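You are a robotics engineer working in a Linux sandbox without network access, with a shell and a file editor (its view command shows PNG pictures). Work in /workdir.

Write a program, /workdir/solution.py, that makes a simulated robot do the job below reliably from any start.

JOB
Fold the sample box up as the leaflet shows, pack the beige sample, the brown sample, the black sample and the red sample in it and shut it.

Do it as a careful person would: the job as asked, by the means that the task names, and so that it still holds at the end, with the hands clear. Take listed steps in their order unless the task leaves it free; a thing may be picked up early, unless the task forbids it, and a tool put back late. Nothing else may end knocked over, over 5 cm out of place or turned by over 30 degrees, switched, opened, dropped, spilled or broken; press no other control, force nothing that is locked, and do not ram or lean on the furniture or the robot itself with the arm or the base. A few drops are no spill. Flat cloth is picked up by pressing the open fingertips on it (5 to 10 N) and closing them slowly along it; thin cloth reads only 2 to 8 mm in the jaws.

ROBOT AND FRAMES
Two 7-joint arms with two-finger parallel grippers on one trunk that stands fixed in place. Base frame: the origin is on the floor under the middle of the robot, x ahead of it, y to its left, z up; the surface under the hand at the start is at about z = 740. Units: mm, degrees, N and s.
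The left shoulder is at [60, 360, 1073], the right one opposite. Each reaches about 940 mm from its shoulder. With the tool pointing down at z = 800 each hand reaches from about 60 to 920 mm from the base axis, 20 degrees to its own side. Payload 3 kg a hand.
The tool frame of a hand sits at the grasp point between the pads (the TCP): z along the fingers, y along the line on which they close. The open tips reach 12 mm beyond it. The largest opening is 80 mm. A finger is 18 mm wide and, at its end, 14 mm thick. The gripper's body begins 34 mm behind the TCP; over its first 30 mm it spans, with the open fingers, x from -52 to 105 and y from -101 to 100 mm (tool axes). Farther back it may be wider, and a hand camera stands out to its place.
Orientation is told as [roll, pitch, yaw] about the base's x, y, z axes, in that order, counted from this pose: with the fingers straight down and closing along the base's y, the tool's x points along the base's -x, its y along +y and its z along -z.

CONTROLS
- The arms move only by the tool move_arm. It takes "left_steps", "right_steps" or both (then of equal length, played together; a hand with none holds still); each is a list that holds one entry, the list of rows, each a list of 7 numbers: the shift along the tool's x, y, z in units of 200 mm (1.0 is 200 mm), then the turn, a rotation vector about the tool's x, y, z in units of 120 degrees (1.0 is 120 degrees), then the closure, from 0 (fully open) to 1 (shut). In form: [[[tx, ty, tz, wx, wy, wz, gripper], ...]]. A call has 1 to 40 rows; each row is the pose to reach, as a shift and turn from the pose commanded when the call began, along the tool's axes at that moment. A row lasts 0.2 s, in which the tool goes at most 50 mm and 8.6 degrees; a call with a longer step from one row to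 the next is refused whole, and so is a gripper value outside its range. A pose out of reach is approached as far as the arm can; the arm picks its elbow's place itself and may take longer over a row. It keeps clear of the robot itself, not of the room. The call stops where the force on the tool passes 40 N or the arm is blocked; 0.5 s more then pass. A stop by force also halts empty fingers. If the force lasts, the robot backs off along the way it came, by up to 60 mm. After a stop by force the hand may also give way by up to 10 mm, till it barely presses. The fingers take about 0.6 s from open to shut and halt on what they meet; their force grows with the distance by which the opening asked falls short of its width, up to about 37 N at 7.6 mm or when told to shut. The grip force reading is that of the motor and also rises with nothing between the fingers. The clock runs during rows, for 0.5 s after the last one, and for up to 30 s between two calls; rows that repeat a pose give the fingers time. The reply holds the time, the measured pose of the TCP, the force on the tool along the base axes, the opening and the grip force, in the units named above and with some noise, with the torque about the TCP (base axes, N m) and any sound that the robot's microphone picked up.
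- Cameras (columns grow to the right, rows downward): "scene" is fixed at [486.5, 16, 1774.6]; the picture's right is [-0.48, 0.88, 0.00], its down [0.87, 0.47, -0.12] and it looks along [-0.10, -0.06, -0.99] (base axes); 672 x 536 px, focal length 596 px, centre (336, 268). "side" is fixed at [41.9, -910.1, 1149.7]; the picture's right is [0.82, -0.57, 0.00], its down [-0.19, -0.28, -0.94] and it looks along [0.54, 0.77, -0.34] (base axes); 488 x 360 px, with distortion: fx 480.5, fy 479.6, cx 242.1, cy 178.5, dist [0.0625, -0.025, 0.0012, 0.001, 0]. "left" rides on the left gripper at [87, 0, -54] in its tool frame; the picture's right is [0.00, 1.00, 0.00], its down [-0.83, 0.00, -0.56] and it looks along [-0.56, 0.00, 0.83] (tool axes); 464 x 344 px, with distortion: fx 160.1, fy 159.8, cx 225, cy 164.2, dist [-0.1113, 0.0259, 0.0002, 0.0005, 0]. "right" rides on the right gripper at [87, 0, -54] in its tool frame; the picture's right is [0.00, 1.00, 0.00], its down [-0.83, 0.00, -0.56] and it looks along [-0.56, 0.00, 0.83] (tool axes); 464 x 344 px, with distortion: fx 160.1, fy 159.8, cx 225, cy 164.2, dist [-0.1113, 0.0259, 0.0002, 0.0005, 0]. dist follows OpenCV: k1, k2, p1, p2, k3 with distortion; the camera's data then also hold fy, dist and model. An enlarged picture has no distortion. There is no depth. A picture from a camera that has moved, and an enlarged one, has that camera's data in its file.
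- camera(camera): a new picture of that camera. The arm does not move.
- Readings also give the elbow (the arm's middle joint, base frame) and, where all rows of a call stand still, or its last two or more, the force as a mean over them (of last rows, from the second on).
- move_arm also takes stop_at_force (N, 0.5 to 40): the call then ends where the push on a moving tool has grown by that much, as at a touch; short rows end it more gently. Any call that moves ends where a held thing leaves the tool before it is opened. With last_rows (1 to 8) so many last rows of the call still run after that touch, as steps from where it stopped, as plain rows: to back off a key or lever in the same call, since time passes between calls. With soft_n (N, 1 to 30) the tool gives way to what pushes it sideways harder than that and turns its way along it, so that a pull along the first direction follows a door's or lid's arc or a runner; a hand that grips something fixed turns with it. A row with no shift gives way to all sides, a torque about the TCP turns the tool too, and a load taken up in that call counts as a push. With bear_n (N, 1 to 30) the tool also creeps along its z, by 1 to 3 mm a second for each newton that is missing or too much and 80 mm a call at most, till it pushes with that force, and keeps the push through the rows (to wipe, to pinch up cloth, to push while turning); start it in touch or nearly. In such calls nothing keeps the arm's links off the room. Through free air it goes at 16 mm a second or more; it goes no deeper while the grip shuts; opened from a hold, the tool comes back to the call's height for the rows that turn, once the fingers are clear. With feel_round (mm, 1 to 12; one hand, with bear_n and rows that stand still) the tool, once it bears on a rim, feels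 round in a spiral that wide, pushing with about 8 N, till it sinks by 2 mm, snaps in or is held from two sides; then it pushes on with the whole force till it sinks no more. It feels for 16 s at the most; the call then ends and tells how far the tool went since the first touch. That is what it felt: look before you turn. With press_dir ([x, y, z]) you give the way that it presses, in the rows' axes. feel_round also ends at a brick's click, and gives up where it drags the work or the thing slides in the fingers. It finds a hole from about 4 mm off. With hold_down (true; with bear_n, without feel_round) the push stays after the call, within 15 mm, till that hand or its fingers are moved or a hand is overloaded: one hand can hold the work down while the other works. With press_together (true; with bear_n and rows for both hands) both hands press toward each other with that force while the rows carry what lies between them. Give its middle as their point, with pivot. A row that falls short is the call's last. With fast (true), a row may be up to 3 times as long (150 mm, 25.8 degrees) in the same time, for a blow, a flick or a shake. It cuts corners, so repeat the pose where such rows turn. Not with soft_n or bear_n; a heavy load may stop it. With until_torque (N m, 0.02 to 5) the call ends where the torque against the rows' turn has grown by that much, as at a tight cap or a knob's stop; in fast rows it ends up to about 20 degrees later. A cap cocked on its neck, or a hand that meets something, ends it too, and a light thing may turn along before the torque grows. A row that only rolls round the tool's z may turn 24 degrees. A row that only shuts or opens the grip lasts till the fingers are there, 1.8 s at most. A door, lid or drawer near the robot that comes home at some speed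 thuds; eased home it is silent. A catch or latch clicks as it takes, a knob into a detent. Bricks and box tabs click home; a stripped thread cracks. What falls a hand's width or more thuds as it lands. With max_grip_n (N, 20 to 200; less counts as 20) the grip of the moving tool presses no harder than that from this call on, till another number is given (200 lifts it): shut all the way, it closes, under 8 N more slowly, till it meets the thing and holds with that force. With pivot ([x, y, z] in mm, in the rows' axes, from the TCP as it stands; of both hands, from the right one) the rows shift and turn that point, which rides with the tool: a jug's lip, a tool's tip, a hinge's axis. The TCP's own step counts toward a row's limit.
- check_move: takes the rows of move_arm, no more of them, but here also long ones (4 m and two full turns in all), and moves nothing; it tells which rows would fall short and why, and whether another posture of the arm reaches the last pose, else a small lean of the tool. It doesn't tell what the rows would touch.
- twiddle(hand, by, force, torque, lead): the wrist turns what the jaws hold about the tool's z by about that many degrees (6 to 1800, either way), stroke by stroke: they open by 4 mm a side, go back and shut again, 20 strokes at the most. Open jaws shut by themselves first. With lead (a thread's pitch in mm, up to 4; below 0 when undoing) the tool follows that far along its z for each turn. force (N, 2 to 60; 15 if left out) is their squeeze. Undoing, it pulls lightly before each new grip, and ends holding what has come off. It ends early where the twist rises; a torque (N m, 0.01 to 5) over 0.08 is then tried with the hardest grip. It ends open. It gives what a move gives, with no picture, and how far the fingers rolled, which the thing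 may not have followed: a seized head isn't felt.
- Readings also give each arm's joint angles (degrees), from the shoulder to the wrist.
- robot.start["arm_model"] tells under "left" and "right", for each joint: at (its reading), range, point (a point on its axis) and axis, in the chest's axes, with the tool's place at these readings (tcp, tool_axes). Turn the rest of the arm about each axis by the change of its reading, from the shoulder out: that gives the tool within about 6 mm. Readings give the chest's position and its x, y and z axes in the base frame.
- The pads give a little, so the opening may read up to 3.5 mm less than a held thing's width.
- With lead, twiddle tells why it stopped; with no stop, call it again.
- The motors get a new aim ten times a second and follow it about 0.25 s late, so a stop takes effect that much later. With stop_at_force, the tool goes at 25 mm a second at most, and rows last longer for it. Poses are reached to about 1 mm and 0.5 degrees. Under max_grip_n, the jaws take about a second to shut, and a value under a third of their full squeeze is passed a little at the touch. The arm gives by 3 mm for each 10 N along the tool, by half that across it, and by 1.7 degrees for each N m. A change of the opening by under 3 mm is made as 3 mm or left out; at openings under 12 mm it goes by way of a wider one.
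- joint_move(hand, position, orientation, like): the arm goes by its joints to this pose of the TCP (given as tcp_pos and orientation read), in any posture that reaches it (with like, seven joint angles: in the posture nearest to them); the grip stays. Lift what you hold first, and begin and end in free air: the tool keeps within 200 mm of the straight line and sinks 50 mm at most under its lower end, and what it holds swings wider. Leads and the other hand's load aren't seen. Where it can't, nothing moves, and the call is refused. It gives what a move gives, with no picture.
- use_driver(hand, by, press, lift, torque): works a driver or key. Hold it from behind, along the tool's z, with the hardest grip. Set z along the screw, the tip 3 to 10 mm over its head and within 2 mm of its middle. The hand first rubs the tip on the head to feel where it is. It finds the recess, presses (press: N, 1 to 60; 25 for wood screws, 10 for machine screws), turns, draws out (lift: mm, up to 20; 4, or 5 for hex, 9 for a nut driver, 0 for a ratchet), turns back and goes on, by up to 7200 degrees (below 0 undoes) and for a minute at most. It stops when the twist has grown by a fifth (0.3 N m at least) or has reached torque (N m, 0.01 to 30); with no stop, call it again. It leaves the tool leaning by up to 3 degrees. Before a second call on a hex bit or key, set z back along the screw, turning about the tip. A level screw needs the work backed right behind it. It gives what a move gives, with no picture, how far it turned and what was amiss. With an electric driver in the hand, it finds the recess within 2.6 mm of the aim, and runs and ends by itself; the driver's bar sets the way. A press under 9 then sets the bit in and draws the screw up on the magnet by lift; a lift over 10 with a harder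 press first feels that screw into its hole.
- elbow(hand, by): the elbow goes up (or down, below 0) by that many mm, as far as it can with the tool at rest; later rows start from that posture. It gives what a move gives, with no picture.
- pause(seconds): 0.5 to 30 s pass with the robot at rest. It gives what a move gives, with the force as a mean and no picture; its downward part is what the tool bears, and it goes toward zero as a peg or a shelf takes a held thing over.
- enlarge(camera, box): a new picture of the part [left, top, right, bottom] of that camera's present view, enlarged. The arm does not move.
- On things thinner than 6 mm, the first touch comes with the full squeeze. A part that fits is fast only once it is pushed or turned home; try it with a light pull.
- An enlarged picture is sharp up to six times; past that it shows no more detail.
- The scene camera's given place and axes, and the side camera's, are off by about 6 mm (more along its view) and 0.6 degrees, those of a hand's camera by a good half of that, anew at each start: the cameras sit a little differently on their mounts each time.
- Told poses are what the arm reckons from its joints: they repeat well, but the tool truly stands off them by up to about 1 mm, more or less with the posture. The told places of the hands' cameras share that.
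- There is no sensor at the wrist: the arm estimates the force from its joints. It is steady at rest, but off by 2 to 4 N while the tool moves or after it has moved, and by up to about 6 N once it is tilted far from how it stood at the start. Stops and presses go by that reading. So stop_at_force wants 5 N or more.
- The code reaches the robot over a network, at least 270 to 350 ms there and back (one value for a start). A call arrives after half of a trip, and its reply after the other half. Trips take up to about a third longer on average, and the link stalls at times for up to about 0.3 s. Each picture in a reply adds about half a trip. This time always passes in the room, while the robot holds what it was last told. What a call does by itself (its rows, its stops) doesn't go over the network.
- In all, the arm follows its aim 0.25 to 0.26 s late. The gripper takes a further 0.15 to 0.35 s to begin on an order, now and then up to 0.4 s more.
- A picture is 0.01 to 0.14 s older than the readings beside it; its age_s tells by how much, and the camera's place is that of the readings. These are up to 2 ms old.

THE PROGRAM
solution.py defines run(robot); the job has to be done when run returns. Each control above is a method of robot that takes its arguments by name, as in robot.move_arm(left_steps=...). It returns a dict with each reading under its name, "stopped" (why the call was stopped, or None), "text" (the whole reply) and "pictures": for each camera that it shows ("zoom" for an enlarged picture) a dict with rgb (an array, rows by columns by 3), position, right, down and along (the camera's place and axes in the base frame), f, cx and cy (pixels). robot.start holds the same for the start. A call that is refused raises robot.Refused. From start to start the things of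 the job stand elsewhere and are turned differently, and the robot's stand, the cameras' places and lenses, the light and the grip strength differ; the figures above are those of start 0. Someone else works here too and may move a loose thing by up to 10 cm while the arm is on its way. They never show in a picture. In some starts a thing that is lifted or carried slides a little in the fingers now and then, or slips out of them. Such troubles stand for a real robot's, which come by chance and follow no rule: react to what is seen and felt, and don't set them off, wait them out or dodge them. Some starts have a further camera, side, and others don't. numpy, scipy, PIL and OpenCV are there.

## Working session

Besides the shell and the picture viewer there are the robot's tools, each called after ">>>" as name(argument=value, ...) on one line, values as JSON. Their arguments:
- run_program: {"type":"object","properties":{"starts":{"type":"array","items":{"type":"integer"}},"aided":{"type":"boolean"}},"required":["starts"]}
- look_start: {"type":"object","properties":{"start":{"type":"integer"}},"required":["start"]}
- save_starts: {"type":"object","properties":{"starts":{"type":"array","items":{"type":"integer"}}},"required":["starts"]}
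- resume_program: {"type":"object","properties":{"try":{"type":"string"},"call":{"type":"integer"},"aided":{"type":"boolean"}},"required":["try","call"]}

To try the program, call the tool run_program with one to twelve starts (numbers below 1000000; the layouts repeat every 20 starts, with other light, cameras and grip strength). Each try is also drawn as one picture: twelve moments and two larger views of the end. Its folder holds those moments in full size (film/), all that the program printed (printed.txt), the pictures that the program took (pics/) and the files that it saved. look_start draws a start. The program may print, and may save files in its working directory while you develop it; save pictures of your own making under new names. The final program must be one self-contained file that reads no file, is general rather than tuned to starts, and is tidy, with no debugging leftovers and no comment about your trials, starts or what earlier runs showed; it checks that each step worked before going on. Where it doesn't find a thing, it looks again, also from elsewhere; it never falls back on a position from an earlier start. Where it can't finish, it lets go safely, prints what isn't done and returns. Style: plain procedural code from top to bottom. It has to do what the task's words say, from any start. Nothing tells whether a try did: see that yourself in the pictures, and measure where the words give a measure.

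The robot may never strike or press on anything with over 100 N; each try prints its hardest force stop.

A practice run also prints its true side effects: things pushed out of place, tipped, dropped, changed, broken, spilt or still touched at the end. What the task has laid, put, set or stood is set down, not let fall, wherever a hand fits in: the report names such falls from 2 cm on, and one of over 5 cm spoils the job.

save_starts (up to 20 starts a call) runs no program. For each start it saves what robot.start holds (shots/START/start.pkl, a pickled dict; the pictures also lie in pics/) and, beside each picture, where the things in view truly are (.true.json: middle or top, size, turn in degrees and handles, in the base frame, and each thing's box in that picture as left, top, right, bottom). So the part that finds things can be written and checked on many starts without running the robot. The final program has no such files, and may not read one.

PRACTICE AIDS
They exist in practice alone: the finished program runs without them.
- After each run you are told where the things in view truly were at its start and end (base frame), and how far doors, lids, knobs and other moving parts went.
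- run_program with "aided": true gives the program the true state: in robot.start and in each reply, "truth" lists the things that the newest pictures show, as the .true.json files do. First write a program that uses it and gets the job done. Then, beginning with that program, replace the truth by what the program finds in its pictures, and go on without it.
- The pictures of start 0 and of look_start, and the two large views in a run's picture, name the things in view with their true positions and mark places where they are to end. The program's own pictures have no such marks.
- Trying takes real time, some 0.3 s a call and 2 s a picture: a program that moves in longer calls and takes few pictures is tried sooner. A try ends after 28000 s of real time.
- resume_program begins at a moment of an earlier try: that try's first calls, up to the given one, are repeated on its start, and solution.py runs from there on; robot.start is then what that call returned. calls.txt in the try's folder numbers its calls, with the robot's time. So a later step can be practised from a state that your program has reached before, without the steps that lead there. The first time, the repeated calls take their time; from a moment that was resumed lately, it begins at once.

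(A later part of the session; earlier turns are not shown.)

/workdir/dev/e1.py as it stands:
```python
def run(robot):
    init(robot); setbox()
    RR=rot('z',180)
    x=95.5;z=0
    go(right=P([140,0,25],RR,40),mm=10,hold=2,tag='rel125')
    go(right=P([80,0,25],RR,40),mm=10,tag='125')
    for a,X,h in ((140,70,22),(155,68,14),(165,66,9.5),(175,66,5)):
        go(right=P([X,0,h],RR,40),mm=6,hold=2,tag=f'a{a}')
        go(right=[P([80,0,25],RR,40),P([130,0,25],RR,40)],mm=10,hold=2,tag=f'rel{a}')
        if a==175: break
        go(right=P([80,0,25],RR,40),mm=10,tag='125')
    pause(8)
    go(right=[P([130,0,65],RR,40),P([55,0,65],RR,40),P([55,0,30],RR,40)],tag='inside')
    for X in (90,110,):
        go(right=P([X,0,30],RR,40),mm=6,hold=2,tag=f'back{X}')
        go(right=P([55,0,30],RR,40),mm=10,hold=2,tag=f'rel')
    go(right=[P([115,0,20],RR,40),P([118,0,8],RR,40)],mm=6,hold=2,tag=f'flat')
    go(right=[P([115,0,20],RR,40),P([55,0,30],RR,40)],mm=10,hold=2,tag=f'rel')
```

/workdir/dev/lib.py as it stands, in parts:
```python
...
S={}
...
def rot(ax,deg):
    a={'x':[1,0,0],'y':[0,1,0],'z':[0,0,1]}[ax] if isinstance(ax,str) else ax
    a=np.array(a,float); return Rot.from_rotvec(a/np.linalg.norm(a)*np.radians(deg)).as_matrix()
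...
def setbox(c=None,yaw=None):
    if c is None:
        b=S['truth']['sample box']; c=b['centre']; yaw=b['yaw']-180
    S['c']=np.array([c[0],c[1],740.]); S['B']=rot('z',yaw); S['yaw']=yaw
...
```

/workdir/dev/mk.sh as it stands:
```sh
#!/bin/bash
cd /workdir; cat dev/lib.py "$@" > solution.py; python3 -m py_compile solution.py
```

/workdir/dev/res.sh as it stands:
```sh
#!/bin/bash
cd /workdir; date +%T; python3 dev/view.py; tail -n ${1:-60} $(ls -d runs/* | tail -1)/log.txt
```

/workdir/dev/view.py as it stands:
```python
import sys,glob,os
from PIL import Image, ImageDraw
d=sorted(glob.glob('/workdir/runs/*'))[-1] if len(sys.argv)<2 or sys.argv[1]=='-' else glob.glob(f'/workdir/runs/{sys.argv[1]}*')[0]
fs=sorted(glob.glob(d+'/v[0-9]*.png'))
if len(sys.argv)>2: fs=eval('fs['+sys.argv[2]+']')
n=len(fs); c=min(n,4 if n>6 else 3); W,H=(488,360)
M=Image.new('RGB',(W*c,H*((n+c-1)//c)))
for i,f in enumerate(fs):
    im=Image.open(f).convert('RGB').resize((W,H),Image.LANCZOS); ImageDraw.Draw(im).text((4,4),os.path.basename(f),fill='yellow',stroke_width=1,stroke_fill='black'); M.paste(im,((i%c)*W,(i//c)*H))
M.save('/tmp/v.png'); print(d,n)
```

```bash
cd /workdir
cat > dev/model.py <<'E'
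import numpy as np
from scipy.spatial.transform import Rotation as Rot
# Franka chain in the right arm's convention; the left arm is its mirror image
RANGE=np.array([[-164,164],[-99,99],[-164,164],[6,174],[-164,164],[-33,179],[-209,119.]])
DH=[(0,0,0),(0,0,-90),(0,316,90),(82.5,0,90),(-82.5,384,-90),(0,0,90),(88,0,90)]
M=np.diag([1,-1,1.])
def frames(q):
    f=np.radians([q[0],q[1],q[2],-q[3],q[4],180-q[5],q[6]+45])
    T=np.eye(4); T[:3,3]=[60,-360,1073]; out=[]
    for (a,d,al),t in zip(DH,f):
        ca,sa,c,s=np.cos(np.radians(al)),np.sin(np.radians(al)),np.cos(t),np.sin(t)
        T=T@np.array([[c,-s,0,a],[s*ca,c*ca,-sa,-d*sa],[s*sa,c*sa,ca,d*ca],[0,0,0,1]]); out.append(T)
    E=np.eye(4); E[:3,:3]=Rot.from_euler('z',135,degrees=True).as_matrix(); E[2,3]=207
    out.append(T@E); return out
SG=np.array([1,1,1,-1,1,-1,1])
def fk(h,q):
    T=frames(q)[-1]; p,R=T[:3,3],T[:3,:3]
    return (p,R) if h=='right' else (M@p,M@R@M)
def ik(h,p,R,q,bias=0.15,it=40,rest=None):
    if h=='left': p,R=M@p,M@R@M
    q=np.array(q,float)
    for k in range(it):
        F=frames(q); T=F[-1]
        e=np.r_[(p-T[:3,3])/300,Rot.from_matrix(R@T[:3,:3].T).as_rotvec()]
        J=np.array([np.r_[np.cross(f[:3,2],T[:3,3]-f[:3,3])/300,f[:3,2]]*s for f,s in zip(F[:7],SG)]).T
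        Ji=J.T@np.linalg.inv(J@J.T+1e-4*np.eye(6))
        dq=Ji@e
        if k<3 and bias:
            g=np.zeros(7); g[2]=-np.radians(q[2]-(q[0] if rest is None else rest)*0.4); g[4]=-0.3*np.radians(q[4])
            dq+=(np.eye(7)-Ji@J)@g*bias
        n=np.abs(dq).max()
        if n>0.2: dq*=0.2/n
        q=np.clip(q+np.degrees(dq),RANGE[:,0],RANGE[:,1])
        if k>=3 and np.linalg.norm(e)<3e-4: break
    return q,np.linalg.norm(e[:3])*300,np.degrees(np.linalg.norm(e[3:]))
def cap(a,b,r,n=None):
    a,b=np.array(a,float),np.array(b,float); n=n or max(2,int(np.linalg.norm(b-a)/(0.5*r))+1)
    return [np.r_[a+(b-a)*t,r] for t in np.linspace(0,1,n)]
LINK={0:cap([0,0,-190],[0,0,0],65),1:cap([0,0,-65],[0,0,65],62)+cap([0,0,0],[0,-190,0],60),2:cap([0,0,-120],[0,0,-70],60)+cap([0,0,-70],[82,55,0],58),
 3:cap([0,0,-55],[0,0,55],58)+cap([0,0,55],[-82,70,0],58)+cap([-82,70,0],[-82,120,0],58),
 4:cap([0,0,-260],[0,20,-200],58)+cap([0,55,-190],[0,95,-60],36)+cap([0,70,0],[0,82,0],52),
 5:cap([0,0,-5],[0,0,10],50)+cap([0,0,8],[88,10,0],48)+cap([88,-15,0],[88,45,0],46),
 6:cap([0,0,60],[0,0,80],45)}
LINK={k:np.array(v) for k,v in LINK.items()}
def handboxes(w):
    B=[([-21,-101,-44],[21,101,-34]),([-28,-103,-80],[28,103,-44]),([-32,-103,-126],[32,103,-80]),([-28,-100,-155],[28,100,-126]),([-52,-16,-92],[-26,16,-53]),([68,-16,-73],[106,16,-34]),([55,-6,-90],[80,6,-62]),([28,-6,-112],[58,6,-80])]
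    for s in (1,-1):
        for lo,hi in (([-9,0,-6],[9,14,12]),([-10,7,-14],[10,20,-6]),([-10.5,10,-34],[10.5,26,-14])):
            y=sorted([s*(w/2+lo[1]),s*(w/2+hi[1])]); B.append(([lo[0],y[0],lo[2]],[hi[0],y[1],hi[2]]))
    return np.array(B,float)
_c={}
def handpts(w,step=12):
    k=(round(w/4),step)
    if k not in _c:
        P=[]
        for lo,hi in handboxes(w):
            g=np.stack(np.meshgrid(*[np.linspace(a,b,max(2,int((b-a)/step)+1)) for a,b in zip(lo,hi)]),-1).reshape(-1,3)
            P.append(g[((g==lo)|(g==hi)).any(1)])
        _c[k]=np.vstack(P)
    return _c[k]
def spheres(h,q):
    F=frames(q); S=np.vstack([np.c_[v[:,:3]@F[k][:3,:3].T+F[k][:3,3],v[:,3],np.full(len(v),k+1)] for k,v in LINK.items()])
    if h=='left': S[:,1]*=-1
    return S
def boxdist(P,p,R,B):
    L=(P-p)@R; d=np.maximum(B[None,:,0]-L[:,None],L[:,None]-B[None,:,1])
    return np.linalg.norm(np.maximum(d,0),axis=2)+np.minimum(d.max(2),0)
def clearance(ql,qr,wl,wr):
    A,B=spheres('left',ql),spheres('right',qr); pl,Rl=fk('left',ql); pr,Rr=fk('right',qr)
    D=np.linalg.norm(A[:,None,:3]-B[None,:,:3],axis=2)-A[:,None,3]-B[None,:,3]; i,j=np.unravel_index(D.argmin(),D.shape)
    c=[(D.min(),f'L{A[i,4]:.0f}-R{B[j,4]:.0f}')]
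    D=boxdist(A[:,:3],pr,Rr,handboxes(wr)).min(1)-A[:,3]; c.append((D.min(),f'L{A[D.argmin(),4]:.0f}-Rhand'))
    D=boxdist(B[:,:3],pl,Rl,handboxes(wl)).min(1)-B[:,3]; c.append((D.min(),f'Lhand-R{B[D.argmin(),4]:.0f}'))
    if np.linalg.norm(pl-pr)<330:
        D=boxdist(handpts(wl)@Rl.T+pl,pr,Rr,handboxes(wr)); c.append((D.min(),f'Lhand-Rhand{np.unravel_index(D.argmin(),D.shape)[1]}'))
    return min(c)
if __name__=='__main__':
    import pickle
    np.set_printoptions(precision=2,suppress=True)
    for i in (0,5):
        d=pickle.load(open(f'/workdir/shots/{i}/start.pkl','rb'))
        for h in ('left','right'): print(fk(h,d['arm_model'][h]['at']),d[h+'_tcp_pos'])
    from lib import *
    setbox([467,-171],-21)
    for X,z in ((66,15),(60,54),(80,25),(143,0)):
        l=P([-40,0,6],rot('y',-20),60); r=P([X,0,z],rot('z',180),40)
        ql,qr=[30,0,10,130,0,50,30],[10,0,5,130,0,50,-130]
        for k in range(8): ql=ik('left',l[0],l[1],ql)[0]; qr=ik('right',r[0],r[1],qr)[0]
        print(X,z,ql,qr,clearance(ql,qr,60,40))
E
cd dev; python3 model.py
```

```text
(array([510.79, 136.5 , 988.98]), array([[-1., -0.,  0.],
       [-0.,  1., -0.],
       [-0., -0., -1.]])) [511.0, 136.6, 988.9]
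(array([ 626.99, -299.5 , 1035.  ]), array([[-1., -0.,  0.],
       [-0.,  1., -0.],
       [-0., -0., -1.]])) [626.9, -299.4, 1035.1]
(array([ 569.61,  307.01, 1032.48]), array([[-1.,  0., -0.],
       [ 0.,  1.,  0.],
       [ 0.,  0., -1.]])) [569.4, 307.1, 1032.4]
(array([ 615.02, -240.54, 1071.22]), array([[-1., -0., -0.],
       [-0.,  1.,  0.],
       [ 0.,  0., -1.]])) [615.3, -240.5, 1071.1]
66 15 [ 56.2  41.3  -4.1 113.6 -44.2  11.3  75. ] [  14.7   27.2    3.8  135.8   -5.9   17.2 -135.2] (np.float64(-34.52950932459659), 'L6-R5')
60 54 [ 56.2  41.3  -4.1 113.6 -44.2  11.3  75. ] [  14.4   20.5    4.8  138.2   -4.6   21.5 -135.8] (np.float64(-25.403700565933107), 'L6-R5')
80 25 [ 56.2  41.3  -4.1 113.6 -44.2  11.3  75. ] [  13.7   26.6    3.9  134.1   -5.3   19.4 -136.8] (np.float64(-18.69211000303015), 'L6-R5')
143 0 [ 56.2  41.3  -4.1 113.6 -44.2  11.3  75. ] [  10.9   35.2    3.   122.8   -4.5   22.1 -141.5] (np.float64(36.882932835264796), 'L6-R5')
```

```bash
cd /workdir; ls; cat dev/lib.py; cat dev/mk.sh dev/res.sh; cat dev/e1.py
```

```text
__pycache__
dev
pics
runs
shots
solution.py
start0
import numpy as np, pickle, re
from PIL import Image
from scipy.spatial.transform import Rotation as Rot
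np.set_printoptions(precision=1,suppress=True,linewidth=200)
R0=np.diag([-1.,1,-1])
S={}
def log(*a):
    with open('log.txt','a') as f: print(*a,file=f)
def rot(ax,deg):
    a={'x':[1,0,0],'y':[0,1,0],'z':[0,0,1]}[ax] if isinstance(ax,str) else ax
    a=np.array(a,float); return Rot.from_rotvec(a/np.linalg.norm(a)*np.radians(deg)).as_matrix()
def meas(r,h):
    return np.array(r[h+'_tcp_pos'],float), Rot.from_euler('xyz',r[h+'_orientation'],degrees=True).as_matrix()@R0
def init(robot):
    S['robot']=robot; r=robot.start; S['last']=r; S['n']=0; S['truth']={}
    S['cmd']={h:meas(r,h)+(r[h+'_gripper_width'],) for h in ('left','right')}
    note(r)
    S['side']=r.get('pictures',{}).get('side'); S['scene']=r.get('pictures',{}).get('scene')
def note(r):
    for t in r.get('truth') or []:
        if t['name']!='sample': S['truth'][t['name']]=t
def setbox(c=None,yaw=None):
    if c is None:
        b=S['truth']['sample box']; c=b['centre']; yaw=b['yaw']-180
    S['c']=np.array([c[0],c[1],740.]); S['B']=rot('z',yaw); S['yaw']=yaw
def W(p): return S['c']+S['B']@np.array(p,float)
def P(tip,R=None,w=0,at=(0,0,12)):
    "tip in box frame; R: rotation from the downward pose in box frame"
    Rw=S['B']@(np.eye(3) if R is None else R)@R0
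    return (W(tip)-Rw@np.array(at,float),Rw,w)
def interp(a,b,n):
    rv=Rot.from_matrix(a[1].T@b[1]).as_rotvec()
    return [(a[0]+(b[0]-a[0])*t,a[1]@Rot.from_rotvec(rv*t).as_matrix(),a[2]+(b[2]-a[2])*t) for t in np.arange(1,n+1)/n]
def go(left=None,right=None,mm=40,deg=8,hold=0,tag=None,**kw):
    ways={h:(w if isinstance(w,list) else [w]) for h,w in (('left',left),('right',right)) if w is not None}
    n=max(len(w) for w in ways.values())
    rows={h:[] for h in ways}; cur={h:S['cmd'][h] for h in ways}
    for i in range(n):
        k=1
        for h,w in ways.items():
            b=w[min(i,len(w)-1)]; a=cur[h]
            k=max(k,int(np.ceil(np.linalg.norm(b[0]-a[0])/mm)),int(np.ceil(np.degrees(Rot.from_matrix(a[1].T@b[1]).magnitude())/deg)))
        for h,w in ways.items():
            b=w[min(i,len(w)-1)]; rows[h]+=interp(cur[h],b,k); cur[h]=b
    for h in ways: rows[h]+=[cur[h]]*hold
    N=len(rows[h])
    for s in range(0,N,40):
        a={}
        for h in ways:
            p0,Rr,_=S['cmd'][h]
            a[h+'_steps']=[[[float(v) for v in np.r_[Rr.T@(p-p0)/200,np.degrees(Rot.from_matrix(Rr.T@R).as_rotvec())/120,np.clip(1-w/80,0,1)]] for p,R,w in rows[h][s:s+40]]]
        r=S['robot'].move_arm(**a,**kw); S['n']+=1; S['last']=r; note(r)
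        for h in ways:
            S['cmd'][h]=rows[h][s:s+40][-1]
            if r['stopped'] or 'bear_n' in kw or 'soft_n' in kw: S['cmd'][h]=meas(r,h)+(S['cmd'][h][2],)
        if r['stopped']: break
    rep(tag or '',r,list(ways))
    return r
def jm(h,pose,like=None):
    o=Rot.from_matrix(pose[1]@R0).as_euler('xyz',degrees=True)
    kw={'like':[float(a) for a in like]} if like is not None else {}
    r=S['robot'].joint_move(hand=h,position=[float(v) for v in pose[0]],orientation=[float(v) for v in o],**kw)
    S['n']+=1; S['last']=r; note(r); S['cmd'][h]=(pose[0],pose[1],S['cmd'][h][2]); rep('jm',r,[h]); return r
def tip(h,r=None,at=(0,0,12)):
    p,R=meas(r or S['last'],h); return S['B'].T@(p+R@np.array(at,float)-S['c'])
def angles(r):
    N={'left side':'sF','right side':'sN','left front ear':'efF','right front ear':'efN','left back ear':'ebF','right back ear':'ebN','front wall':'fw','wall top':'top','inner wall':'in','back wall':'bw','lid':'lid','lid flap':'flap','left lid wing':'wF','right lid wing':'wN'}
    T={t['name'][11:]:t['now'] for t in r.get('truth') or [] if 'now' in t and t['name'].startswith('sample box')}
    return ' '.join(f"{v}={T[k]:.0f}" for k,v in N.items() if k in T and abs(T[k])>1.5)
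def rep(tag,r,hs=('left','right')):
    s=f"[{S['n']}] {tag} {r.get('clock') or ''}"
    for h in ('left','right'):
        if h+'_tcp_pos' not in r: continue
        f=S['B'].T@np.array(r[h+'_ft_force'])
        if h in hs: s+=f" {h[0].upper()} tip{tip(h,r)} err{S['B'].T@(meas(r,h)[0]-S['cmd'][h][0])} F{f} w{r[h+'_gripper_width']}"
        elif S.get('both'): s+=f" {h[0].upper()} F{f}"
    known=('clock','left_','right_','chest','left joints','right joints')
    extra=[l for l in r['text'].split('\n') if not l.startswith(known) and l!=r['stopped'] and 'its own' not in l and not l.startswith('stops so far')]
    b=[t for t in r.get('truth') or [] if t['name']=='sample box']
    bs=f" box{S['B'].T@(np.array(b[0]['centre'])-S['c'])} dy{(b[0]['yaw']-S['yaw'])%360-180:.0f} tilt{b[0]['tilt']}" if b else ''
    log(s,'|',angles(r),bs,'|',(r['stopped'] or '')[:90],*extra)
def shot(name,at=(0,0,30),half=150,cam='side'):
    p=S[cam]
    if p is None: p=S[cam]=S['robot'].camera(camera=cam)['pictures'][cam]; S['n']+=1
    d=W(at)-p['position']; z=d@p['along']; H,Wd=p['rgb'].shape[:2]
    u=p['cx']+p['f']*(d@p['right'])/z; v=p['cy']+p['f']*(d@p['down'])/z; h=half*p['f']/z
    r=S['robot'].enlarge(camera=cam,box=[max(0,int(u-h*Wd/H)),max(0,int(v-h)),min(Wd,int(u+h*Wd/H)),min(H,int(v+h))]); S['n']+=1; note(r)
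    Image.fromarray(r['pictures']['zoom']['rgb']).save(f"v{S['n']:03d}_{name}.png"); rep('shot '+name,r,[]); return r
def cam(c,name=''):
    r=S['robot'].camera(camera=c); S['n']+=1; note(r)
    Image.fromarray(r['pictures'][c]['rgb']).save(f"v{S['n']:03d}_{c}{name}.png"); rep('cam '+c,r,[]); return r['pictures'][c]
def pause(t):
    r=S['robot'].pause(seconds=t); S['n']+=1; S['last']=r; note(r); rep('pause',r,[]); return r
def shift(h,d,w=None):
    p,R,w0=S['cmd'][h]; return (p+S['B']@np.array(d,float),R,w0 if w is None else w)
def press(h,n):
    "hold down vertically"
    p,R,w=S['cmd'][h]
    return go(**{h:(p,R,w)},hold=3,bear_n=n,hold_down=True,press_dir=[float(v) for v in R.T@np.array([0,0,-1.])],tag='bear')
def sind(a): return np.sin(np.radians(a))
def cosd(a): return np.cos(np.radians(a))
#!/bin/bash
cd /workdir; cat dev/lib.py "$@" > solution.py; python3 -m py_compile solution.py
#!/bin/bash
cd /workdir; date +%T; python3 dev/view.py; tail -n ${1:-60} $(ls -d runs/* | tail -1)/log.txt
def run(robot):
    init(robot); setbox()
    RR=rot('z',180)
    x=95.5;z=0
    go(right=P([140,0,25],RR,40),mm=10,hold=2,tag='rel125')
    go(right=P([80,0,25],RR,40),mm=10,tag='125')
    for a,X,h in ((140,70,22),(155,68,14),(165,66,9.5),(175,66,5)):
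        go(right=P([X,0,h],RR,40),mm=6,hold=2,tag=f'a{a}')
        go(right=[P([80,0,25],RR,40),P([130,0,25],RR,40)],mm=10,hold=2,tag=f'rel{a}')
        if a==175: break
        go(right=P([80,0,25],RR,40),mm=10,tag='125')
    pause(8)
    go(right=[P([130,0,65],RR,40),P([55,0,65],RR,40),P([55,0,30],RR,40)],tag='inside')
    for X in (90,110,):
        go(right=P([X,0,30],RR,40),mm=6,hold=2,tag=f'back{X}')
        go(right=P([55,0,30],RR,40),mm=10,hold=2,tag=f'rel')
    go(right=[P([115,0,20],RR,40),P([118,0,8],RR,40)],mm=6,hold=2,tag=f'flat')
    go(right=[P([115,0,20],RR,40),P([55,0,30],RR,40)],mm=10,hold=2,tag=f'rel')
```

```bash
cd /workdir; cat dev/model.py; cat dev/tops.py; cat dev/view.py; ls runs; ls shots/0 shots/0/pics
```

```text
import numpy as np
from scipy.spatial.transform import Rotation as Rot
# Franka chain in the right arm's convention; the left arm is its mirror image
RANGE=np.array([[-164,164],[-99,99],[-164,164],[6,174],[-164,164],[-33,179],[-209,119.]])
DH=[(0,0,0),(0,0,-90),(0,316,90),(82.5,0,90),(-82.5,384,-90),(0,0,90),(88,0,90)]
M=np.diag([1,-1,1.])
def frames(q):
    f=np.radians([q[0],q[1],q[2],-q[3],q[4],180-q[5],q[6]+45])
    T=np.eye(4); T[:3,3]=[60,-360,1073]; out=[]
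    for (a,d,al),t in zip(DH,f):
        ca,sa,c,s=np.cos(np.radians(al)),np.sin(np.radians(al)),np.cos(t),np.sin(t)
        T=T@np.array([[c,-s,0,a],[s*ca,c*ca,-sa,-d*sa],[s*sa,c*sa,ca,d*ca],[0,0,0,1]]); out.append(T)
    E=np.eye(4); E[:3,:3]=Rot.from_euler('z',135,degrees=True).as_matrix(); E[2,3]=207
    out.append(T@E); return out
SG=np.array([1,1,1,-1,1,-1,1])
def fk(h,q):
    T=frames(q)[-1]; p,R=T[:3,3],T[:3,:3]
    return (p,R) if h=='right' else (M@p,M@R@M)
def ik(h,p,R,q,bias=0.15,it=40,rest=None):
    if h=='left': p,R=M@p,M@R@M
    q=np.array(q,float)
    for k in range(it):
        F=frames(q); T=F[-1]
        e=np.r_[(p-T[:3,3])/300,Rot.from_matrix(R@T[:3,:3].T).as_rotvec()]
        J=np.array([np.r_[np.cross(f[:3,2],T[:3,3]-f[:3,3])/300,f[:3,2]]*s for f,s in zip(F[:7],SG)]).T
        Ji=J.T@np.linalg.inv(J@J.T+1e-4*np.eye(6))
        dq=Ji@e
        if k<3 and bias:
            g=np.zeros(7); g[2]=-np.radians(q[2]-(q[0] if rest is None else rest)*0.4); g[4]=-0.3*np.radians(q[4])
            dq+=(np.eye(7)-Ji@J)@g*bias
        n=np.abs(dq).max()
        if n>0.2: dq*=0.2/n
        q=np.clip(q+np.degrees(dq),RANGE[:,0],RANGE[:,1])
        if k>=3 and np.linalg.norm(e)<3e-4: break
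    return q,np.linalg.norm(e[:3])*300,np.degrees(np.linalg.norm(e[3:]))
def cap(a,b,r,n=None):
    a,b=np.array(a,float),np.array(b,float); n=n or max(2,int(np.linalg.norm(b-a)/(0.5*r))+1)
    return [np.r_[a+(b-a)*t,r] for t in np.linspace(0,1,n)]
LINK={0:cap([0,0,-190],[0,0,0],65),1:cap([0,0,-65],[0,0,65],62)+cap([0,0,0],[0,-190,0],60),2:cap([0,0,-120],[0,0,-70],60)+cap([0,0,-70],[82,55,0],58),
 3:cap([0,0,-55],[0,0,55],58)+cap([0,0,55],[-82,70,0],58)+cap([-82,70,0],[-82,120,0],58),
 4:cap([0,0,-260],[0,20,-200],58)+cap([0,55,-190],[0,95,-60],36)+cap([0,70,0],[0,82,0],52),
 5:cap([0,0,-5],[0,0,10],50)+cap([0,0,8],[88,10,0],48)+cap([88,-15,0],[88,45,0],46),
 6:cap([0,0,60],[0,0,80],45)}
LINK={k:np.array(v) for k,v in LINK.items()}
def handboxes(w):
    B=[([-21,-101,-44],[21,101,-34]),([-28,-103,-80],[28,103,-44]),([-32,-103,-126],[32,103,-80]),([-28,-100,-155],[28,100,-126]),([-52,-16,-92],[-26,16,-53]),([68,-16,-73],[106,16,-34]),([55,-6,-90],[80,6,-62]),([28,-6,-112],[58,6,-80])]
    for s in (1,-1):
        for lo,hi in (([-9,0,-6],[9,14,12]),([-10,7,-14],[10,20,-6]),([-10.5,10,-34],[10.5,26,-14])):
            y=sorted([s*(w/2+lo[1]),s*(w/2+hi[1])]); B.append(([lo[0],y[0],lo[2]],[hi[0],y[1],hi[2]]))
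    return np.array(B,float)
_c={}
def handpts(w,step=12):
    k=(round(w/4),step)
    if k not in _c:
        P=[]
        for lo,hi in handboxes(w):
            g=np.stack(np.meshgrid(*[np.linspace(a,b,max(2,int((b-a)/step)+1)) for a,b in zip(lo,hi)]),-1).reshape(-1,3)
            P.append(g[((g==lo)|(g==hi)).any(1)])
        _c[k]=np.vstack(P)
    return _c[k]
def spheres(h,q):
    F=frames(q); S=np.vstack([np.c_[v[:,:3]@F[k][:3,:3].T+F[k][:3,3],v[:,3],np.full(len(v),k+1)] for k,v in LINK.items()])
    if h=='left': S[:,1]*=-1
    return S
def boxdist(P,p,R,B):
    L=(P-p)@R; d=np.maximum(B[None,:,0]-L[:,None],L[:,None]-B[None,:,1])
    return np.linalg.norm(np.maximum(d,0),axis=2)+np.minimum(d.max(2),0)
def clearance(ql,qr,wl,wr):
    A,B=spheres('left',ql),spheres('right',qr); pl,Rl=fk('left',ql); pr,Rr=fk('right',qr)
    D=np.linalg.norm(A[:,None,:3]-B[None,:,:3],axis=2)-A[:,None,3]-B[None,:,3]; i,j=np.unravel_index(D.argmin(),D.shape)
    c=[(D.min(),f'L{A[i,4]:.0f}-R{B[j,4]:.0f}')]
    D=boxdist(A[:,:3],pr,Rr,handboxes(wr)).min(1)-A[:,3]; c.append((D.min(),f'L{A[D.argmin(),4]:.0f}-Rhand'))
    D=boxdist(B[:,:3],pl,Rl,handboxes(wl)).min(1)-B[:,3]; c.append((D.min(),f'Lhand-R{B[D.argmin(),4]:.0f}'))
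    if np.linalg.norm(pl-pr)<330:
        D=boxdist(handpts(wl)@Rl.T+pl,pr,Rr,handboxes(wr)); c.append((D.min(),f'Lhand-Rhand{np.unravel_index(D.argmin(),D.shape)[1]}'))
    return min(c)
if __name__=='__main__':
    import pickle
    np.set_printoptions(precision=2,suppress=True)
    for i in (0,5):
        d=pickle.load(open(f'/workdir/shots/{i}/start.pkl','rb'))
        for h in ('left','right'): print(fk(h,d['arm_model'][h]['at']),d[h+'_tcp_pos'])
    from lib import *
    setbox([467,-171],-21)
    for X,z in ((66,15),(60,54),(80,25),(143,0)):
        l=P([-40,0,6],rot('y',-20),60); r=P([X,0,z],rot('z',180),40)
        ql,qr=[30,0,10,130,0,50,30],[10,0,5,130,0,50,-130]
        for k in range(8): ql=ik('left',l[0],l[1],ql)[0]; qr=ik('right',r[0],r[1],qr)[0]
        print(X,z,ql,qr,clearance(ql,qr,60,40))
import pickle, json, numpy as np, cv2
def proj(p,X):
    d=X-p['position']; z=d@p['along']; x=d@p['right']/z; y=d@p['down']/z
    if 'dist' in p:
        k1,k2,p1,p2,k3=p['dist']; r=x*x+y*y; f=1+k1*r+k2*r*r
        x,y=x*f+2*p1*x*y+p2*(r+2*x*x), y*f+p1*(r+2*y*y)+2*p2*x*y
    return p['cx']+p['f']*x, p['cy']+p.get('fy',p['f'])*y
s=0.36
tiles=[]
for i in range(20):
    d=pickle.load(open(f'shots/{i}/start.pkl','rb')); p=d['pictures']['scene']
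    Y,X=np.meshgrid(np.arange(600,-760,-1/s),np.arange(1050,100,-1/s))
    u,v=proj(p,np.stack([X,Y,np.full_like(X,740)],-1))
    im=cv2.remap(p['rgb'],u.astype('f4'),v.astype('f4'),cv2.INTER_LINEAR)[...,::-1].copy()
    px=lambda x,y:(int((600-y)*s),int((1050-x)*s))
    for x in range(200,1001,200): cv2.line(im,px(x,600),px(x,560),(0,255,255),1); cv2.putText(im,str(x),px(x,555),0,0.3,(0,255,255))
    cv2.line(im,px(100,0),px(1050,0),(0,255,255),1)
    for sy in (360,-360): cv2.circle(im,px(60,sy),int(760*s),(255,0,255),1)
    cv2.putText(im,str(i),(440,20),0,0.7,(0,0,255),2)
    tiles.append(im)
M=np.vstack([np.hstack(tiles[k:k+4]) for k in range(0,20,4)]); cv2.imwrite('/tmp/tops.png',M)
import sys,glob,os
from PIL import Image, ImageDraw
d=sorted(glob.glob('/workdir/runs/*'))[-1] if len(sys.argv)<2 or sys.argv[1]=='-' else glob.glob(f'/workdir/runs/{sys.argv[1]}*')[0]
fs=sorted(glob.glob(d+'/v[0-9]*.png'))
if len(sys.argv)>2: fs=eval('fs['+sys.argv[2]+']')
n=len(fs); c=min(n,4 if n>6 else 3); W,H=(488,360)
M=Image.new('RGB',(W*c,H*((n+c-1)//c)))
for i,f in enumerate(fs):
    im=Image.open(f).convert('RGB').resize((W,H),Image.LANCZOS); ImageDraw.Draw(im).text((4,4),os.path.basename(f),fill='yellow',stroke_width=1,stroke_fill='black'); M.paste(im,((i%c)*W,(i//c)*H))
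M.save('/tmp/v.png'); print(d,n)
002_start12
003_start5
004_start0
005_start0
006_start17
007_start17
008_start17
009_start17
010_start17
011_start17
shots/0:
pics
start.pkl

shots/0/pics:
000_left.json
000_left.png
000_left.true.json
000_right.json
000_right.png
000_right.true.json
000_scene.json
000_scene.png
000_scene.true.json
000_side.json
000_side.png
000_side.true.json
```

View /workdir/start0/pics/000_scene.png

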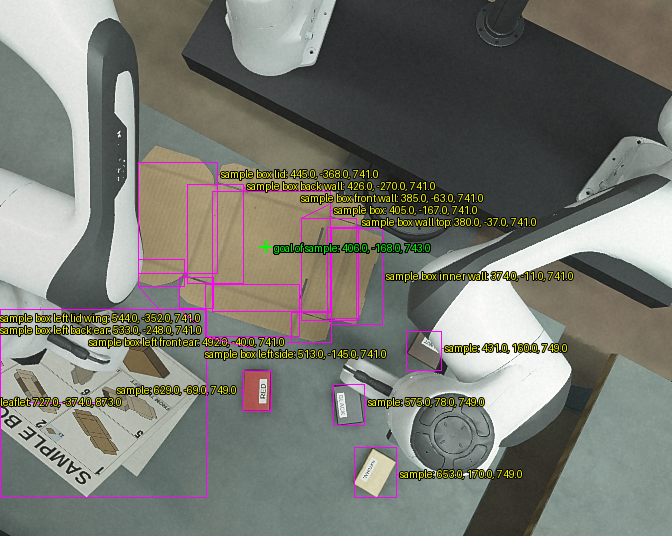

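```bash
cd /workdir; python3 dev/tops.py; cat shots/17/pics/000_scene.true.json | python3 -c "
import json,sys
d=json.load(sys.stdin)
for t in (d if isinstance(d,list) else d.get('things',d)): print(t)
"; ls runs/011_start17; cat runs/009_start17/log.txt | cut -c1-260 | tail -40
```

```text
{'name': 'sample box', 'centre': [467.0, -171.0, 741.0], 'size': [173.0, 163.0, 3.0], 'yaw': 159.0, 'tilt': 0, 'foot_top_z': [740.0, 743.0], 'box': [244, 248, 334, 339]}
{'name': 'sample', 'centre': [358.0, 53.0, 749.0], 'size': [66.0, 45.0, 18.0], 'yaw': -139.0, 'tilt': 0, 'foot_top_z': [740.0, 758.0], 'box': [362, 187, 402, 223]}
{'name': 'sample box inside', 'top': [467.0, -173.0, 743.0], 'size': [146.0, 126.0], 'yaw': 159.0}
{'name': 'sample', 'centre': [510.0, 329.0, 749.0], 'size': [66.0, 45.0, 18.0], 'yaw': 1.0, 'tilt': 0, 'foot_top_z': [740.0, 758.0], 'box': [529, 241, 556, 257]}
{'name': 'sample', 'centre': [441.0, 157.0, 749.0], 'size': [66.0, 45.0, 18.0], 'yaw': -22.0, 'tilt': 0, 'foot_top_z': [740.0, 758.0], 'box': [432, 212, 457, 247]}
{'name': 'sample', 'centre': [583.0, 243.0, 749.0], 'size': [66.0, 45.0, 18.0], 'yaw': 85.0, 'tilt': 0, 'foot_top_z': [740.0, 758.0], 'box': [489, 270, 528, 300]}
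{'name': 'sample box left side', 'centre': [570.0, -212.0, 741.0], 'moves': 'turns', 'axis': [-0.36, -0.93, 0.0], 'pivot': [548.0, -203.0, 741.0], 'now': 0.0, 'shut_open': [90.0, 0.0], 'box': [243, 333, 326, 363]}
{'name': 'sample box front wall', 'centre': [506.0, -73.0, 741.0], 'moves': 'turns', 'axis': [0.93, -0.36, 0.0], 'pivot': [497.0, -95.0, 741.0], 'now': -0.0, 'shut_open': [90.0, 0.0], 'box': [327, 250, 358, 341]}
{'name': 'sample box wall top', 'centre': [516.0, -48.0, 741.0], 'moves': 'turns', 'axis': [0.93, -0.36, 0.0], 'pivot': [514.0, -52.0, 741.0], 'now': -0.0, 'shut_open': [90.0, 0.0], 'box': [352, 254, 361, 339]}
{'name': 'sample box left front ear', 'centre': [609.0, -111.0, 741.0], 'handles': [[609.0, -87.0, 741.0]], 'moves': 'turns', 'axis': [0.93, -0.36, 0.0], 'pivot': [599.0, -139.0, 741.0], 'now': -0.0, 'shut_open': [90.0, 0.0], 'box': [324, 340, 356, 363]}
{'name': 'sample box back wall', 'centre': [429.0, -269.0, 741.0], 'moves': 'turns', 'axis': [-0.93, 0.36, 0.0], 'pivot': [438.0, -247.0, 741.0], 'now': -0.0, 'shut_open': [90.0, 0.0], 'box': [219, 287, 244, 333]}
{'name': 'sample box inner wall', 'centre': [525.0, -24.0, 741.0], 'handles': [[531.0, -10.0, 741.0]], 'moves': 'turns', 'axis': [0.93, -0.36, 0.0], 'pivot': [517.0, -45.0, 741.0], 'now': 0.0, 'shut_open': [90.0, 0.0], 'box': [355, 254, 385, 340]}
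{'name': 'sample box right side', 'centre': [365.0, -131.0, 741.0], 'moves': 'turns', 'axis': [0.36, 0.93, 0.0], 'pivot': [387.0, -140.0, 741.0], 'now': 0.0, 'shut_open': [90.0, 0.0], 'box': [289, 226, 334, 251]}
{'name': 'sample box left back ear', 'centre': [532.0, -309.0, 741.0], 'handles': [[515.0, -324.0, 741.0]], 'moves': 'turns', 'axis': [-0.93, 0.36, 0.0], 'pivot': [542.0, -285.0, 741.0], 'now': 0.0, 'shut_open': [90.0, 0.0], 'box': [216, 332, 245, 356]}
{'name': 'sample box right front ear', 'centre': [404.0, -31.0, 741.0], 'handles': [[417.0, -12.0, 741.0]], 'moves': 'turns', 'axis': [0.93, -0.36, 0.0], 'pivot': [393.0, -58.0, 741.0], 'now': -0.0, 'shut_open': [90.0, 0.0], 'box': [332, 228, 364, 252]}
{'name': 'sample box right back ear', 'centre': [327.0, -229.0, 741.0], 'handles': [[323.0, -249.0, 741.0]], 'moves': 'turns', 'axis': [-0.93, 0.36, 0.0], 'pivot': [336.0, -204.0, 741.0], 'now': 0.0, 'shut_open': [90.0, 0.0]}
calls.txt
film
film.png
log.txt
printed.txt
solution.py
[1] above 3.8 L tip[-39.    1.5 151.2] err[1.  1.5 1.2] F[-0.  -1.4 -1.6] w59.8 R tip[190.    0.6 150.6] err[-0.   0.6  0.6] F[-1.4 -0.6 -0.2] w0.0 |   box[0. 0. 1.] dy0 tilt0 | 
[2] above 7.2 R tip[190.    0.3 150.4] err[-0.1  0.3  0.4] F[-0.6 -3.8 -0.8] w40.5 |   box[0. 0. 1.] dy0 tilt0 | 
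[3] down 9.5 L tip[-40.    0.2  12.9] err[0.  0.2 0.9] F[ 0.6 -1.4 -2.5] w59.8 R tip[150.5  -0.2   6.1] err[ 0.5 -0.2  0.1] F[0.7 0.5 0.4] w40.5 |   box[0. 0. 1.] dy0 tilt0 | 
[4] touchL 11.5 L tip[-40.   -0.5   6.2] err[0. 0. 0.] F[-0.8 -1.7 -0.7] w59.8 |   box[0. 0. 1.] dy0 tilt0 | stopped in row 6 (left hand): the force on the tool changed by as much as was asked; the c
[5] bear 13.1 L tip[-39.5  -0.7   5.8] err[0. 0. 0.] F[-5.9  2.5 21. ] w59.8 |   box[ 1.3 -0.6  1. ] dy0 tilt0 | 
[6] touchR 15.1 R tip[150.3   0.2   0.2] err[0. 0. 0.] F[-1.  -0.9 -0.2] w40.5 |   box[ 1.3 -0.6  1. ] dy0 tilt0 | stopped in row 6 (right hand): the force on the tool changed by as much as was asked; the 
[7] edge 17.6 R tip[143.1  -0.4   0.1] err[0. 0. 0.] F[-0.3 -1.3 -0.8] w40.5 |   box[ 1.3 -0.6  1. ] dy0 tilt0 | stopped in row 9 (right hand): the force on the tool changed by as much as was asked; the 
[8] 20 19.4 R tip[139.9  -0.8  15.2] err[ 5.3 -0.8  1. ] F[13.7 -0.9 -0.7] w40.5 | sF=18  box[ 0.4 -0.9  1. ] dy0 tilt0 | 
[9] 40 21.2 R tip[128.8   0.1  27.9] err[-0.7  0.1 -0.4] F[-1.2 -2.1 -0.9] w40.5 | sF=10  box[ 0.4 -0.9  1. ] dy0 tilt0 | 
[10] 65 23.0 R tip[114.7  -0.1  40.3] err[-0.  -0.1 -0. ] F[-0.  -1.1 -0.5] w40.5 | sF=10  box[ 0.4 -0.9  1. ] dy0 tilt0 | 
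[11] shot 60  | sF=10  box[ 0.4 -0.9  1. ] dy0 tilt0 | 
[12] a80 25.5 R tip[101.9  -0.4  30. ] err[-0.4 -0.4 -0.2] F[ 0.8 -2.3 -0.1] w40.5 | sF=10  box[ 0.4 -0.9  1. ] dy0 tilt0 | 
[13] rel80 27.5 R tip[138.   -0.2  29.6] err[-0.1 -0.1 -0.6] F[-0.8  0.5 -0.1] w40.5 | sF=10  box[ 0.4 -0.9  1. ] dy0 tilt0 | 
[14] a95 30.5 R tip[94.2 -0.  30.1] err[-0.2 -0.  -0.1] F[-0.9 -1.2  0.7] w40.5 | sF=10  box[ 0.4 -0.9  1. ] dy0 tilt0 | 
[15] rel95 32.5 R tip[128.7  -0.6  29.7] err[-0.3 -0.6 -0.5] F[-0.3 -1.1  0.5] w40.5 | sF=10  box[ 0.4 -0.9  1. ] dy0 tilt0 | 
[16] a110 35.8 R tip[87.6  0.2 24.7] err[-0.3  0.2 -0.5] F[-0.9  0.3 -1.9] w40.5 | sF=10  box[ 0.4 -0.9  1. ] dy0 tilt0 | 
[17] rel110 37.8 R tip[118.   -0.2  24.9] err[-0.1 -0.2 -0.3] F[-1.3 -1.6 -0.4] w40.5 | sF=10  box[ 0.4 -0.9  1. ] dy0 tilt0 | 
[18] a125 40.9 R tip[79.6 -0.6 24.9] err[ 0.1 -0.6 -0.3] F[-0.5 -2.2  0.6] w40.5 | sF=10  box[ 0.4 -0.9  1. ] dy0 tilt0 | 
[19] rel125 42.6 R tip[106.2   0.1  25.2] err[ 0.1  0.1 -0. ] F[-0.7  1.   0.6] w40.5 | sF=10  box[ 0.4 -0.9  1. ] dy0 tilt0 | 
[20] pause 48.4 | sF=10  box[ 0.7 -1.9  1. ] dy0 tilt0 | 
[21] pause 69.2 | sF=10  box[ 1.7 -1.5  1. ] dy0 tilt0 | 
[22] shot end  | sF=10  box[ 1.7 -1.5  1. ] dy0 tilt0 | 
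```

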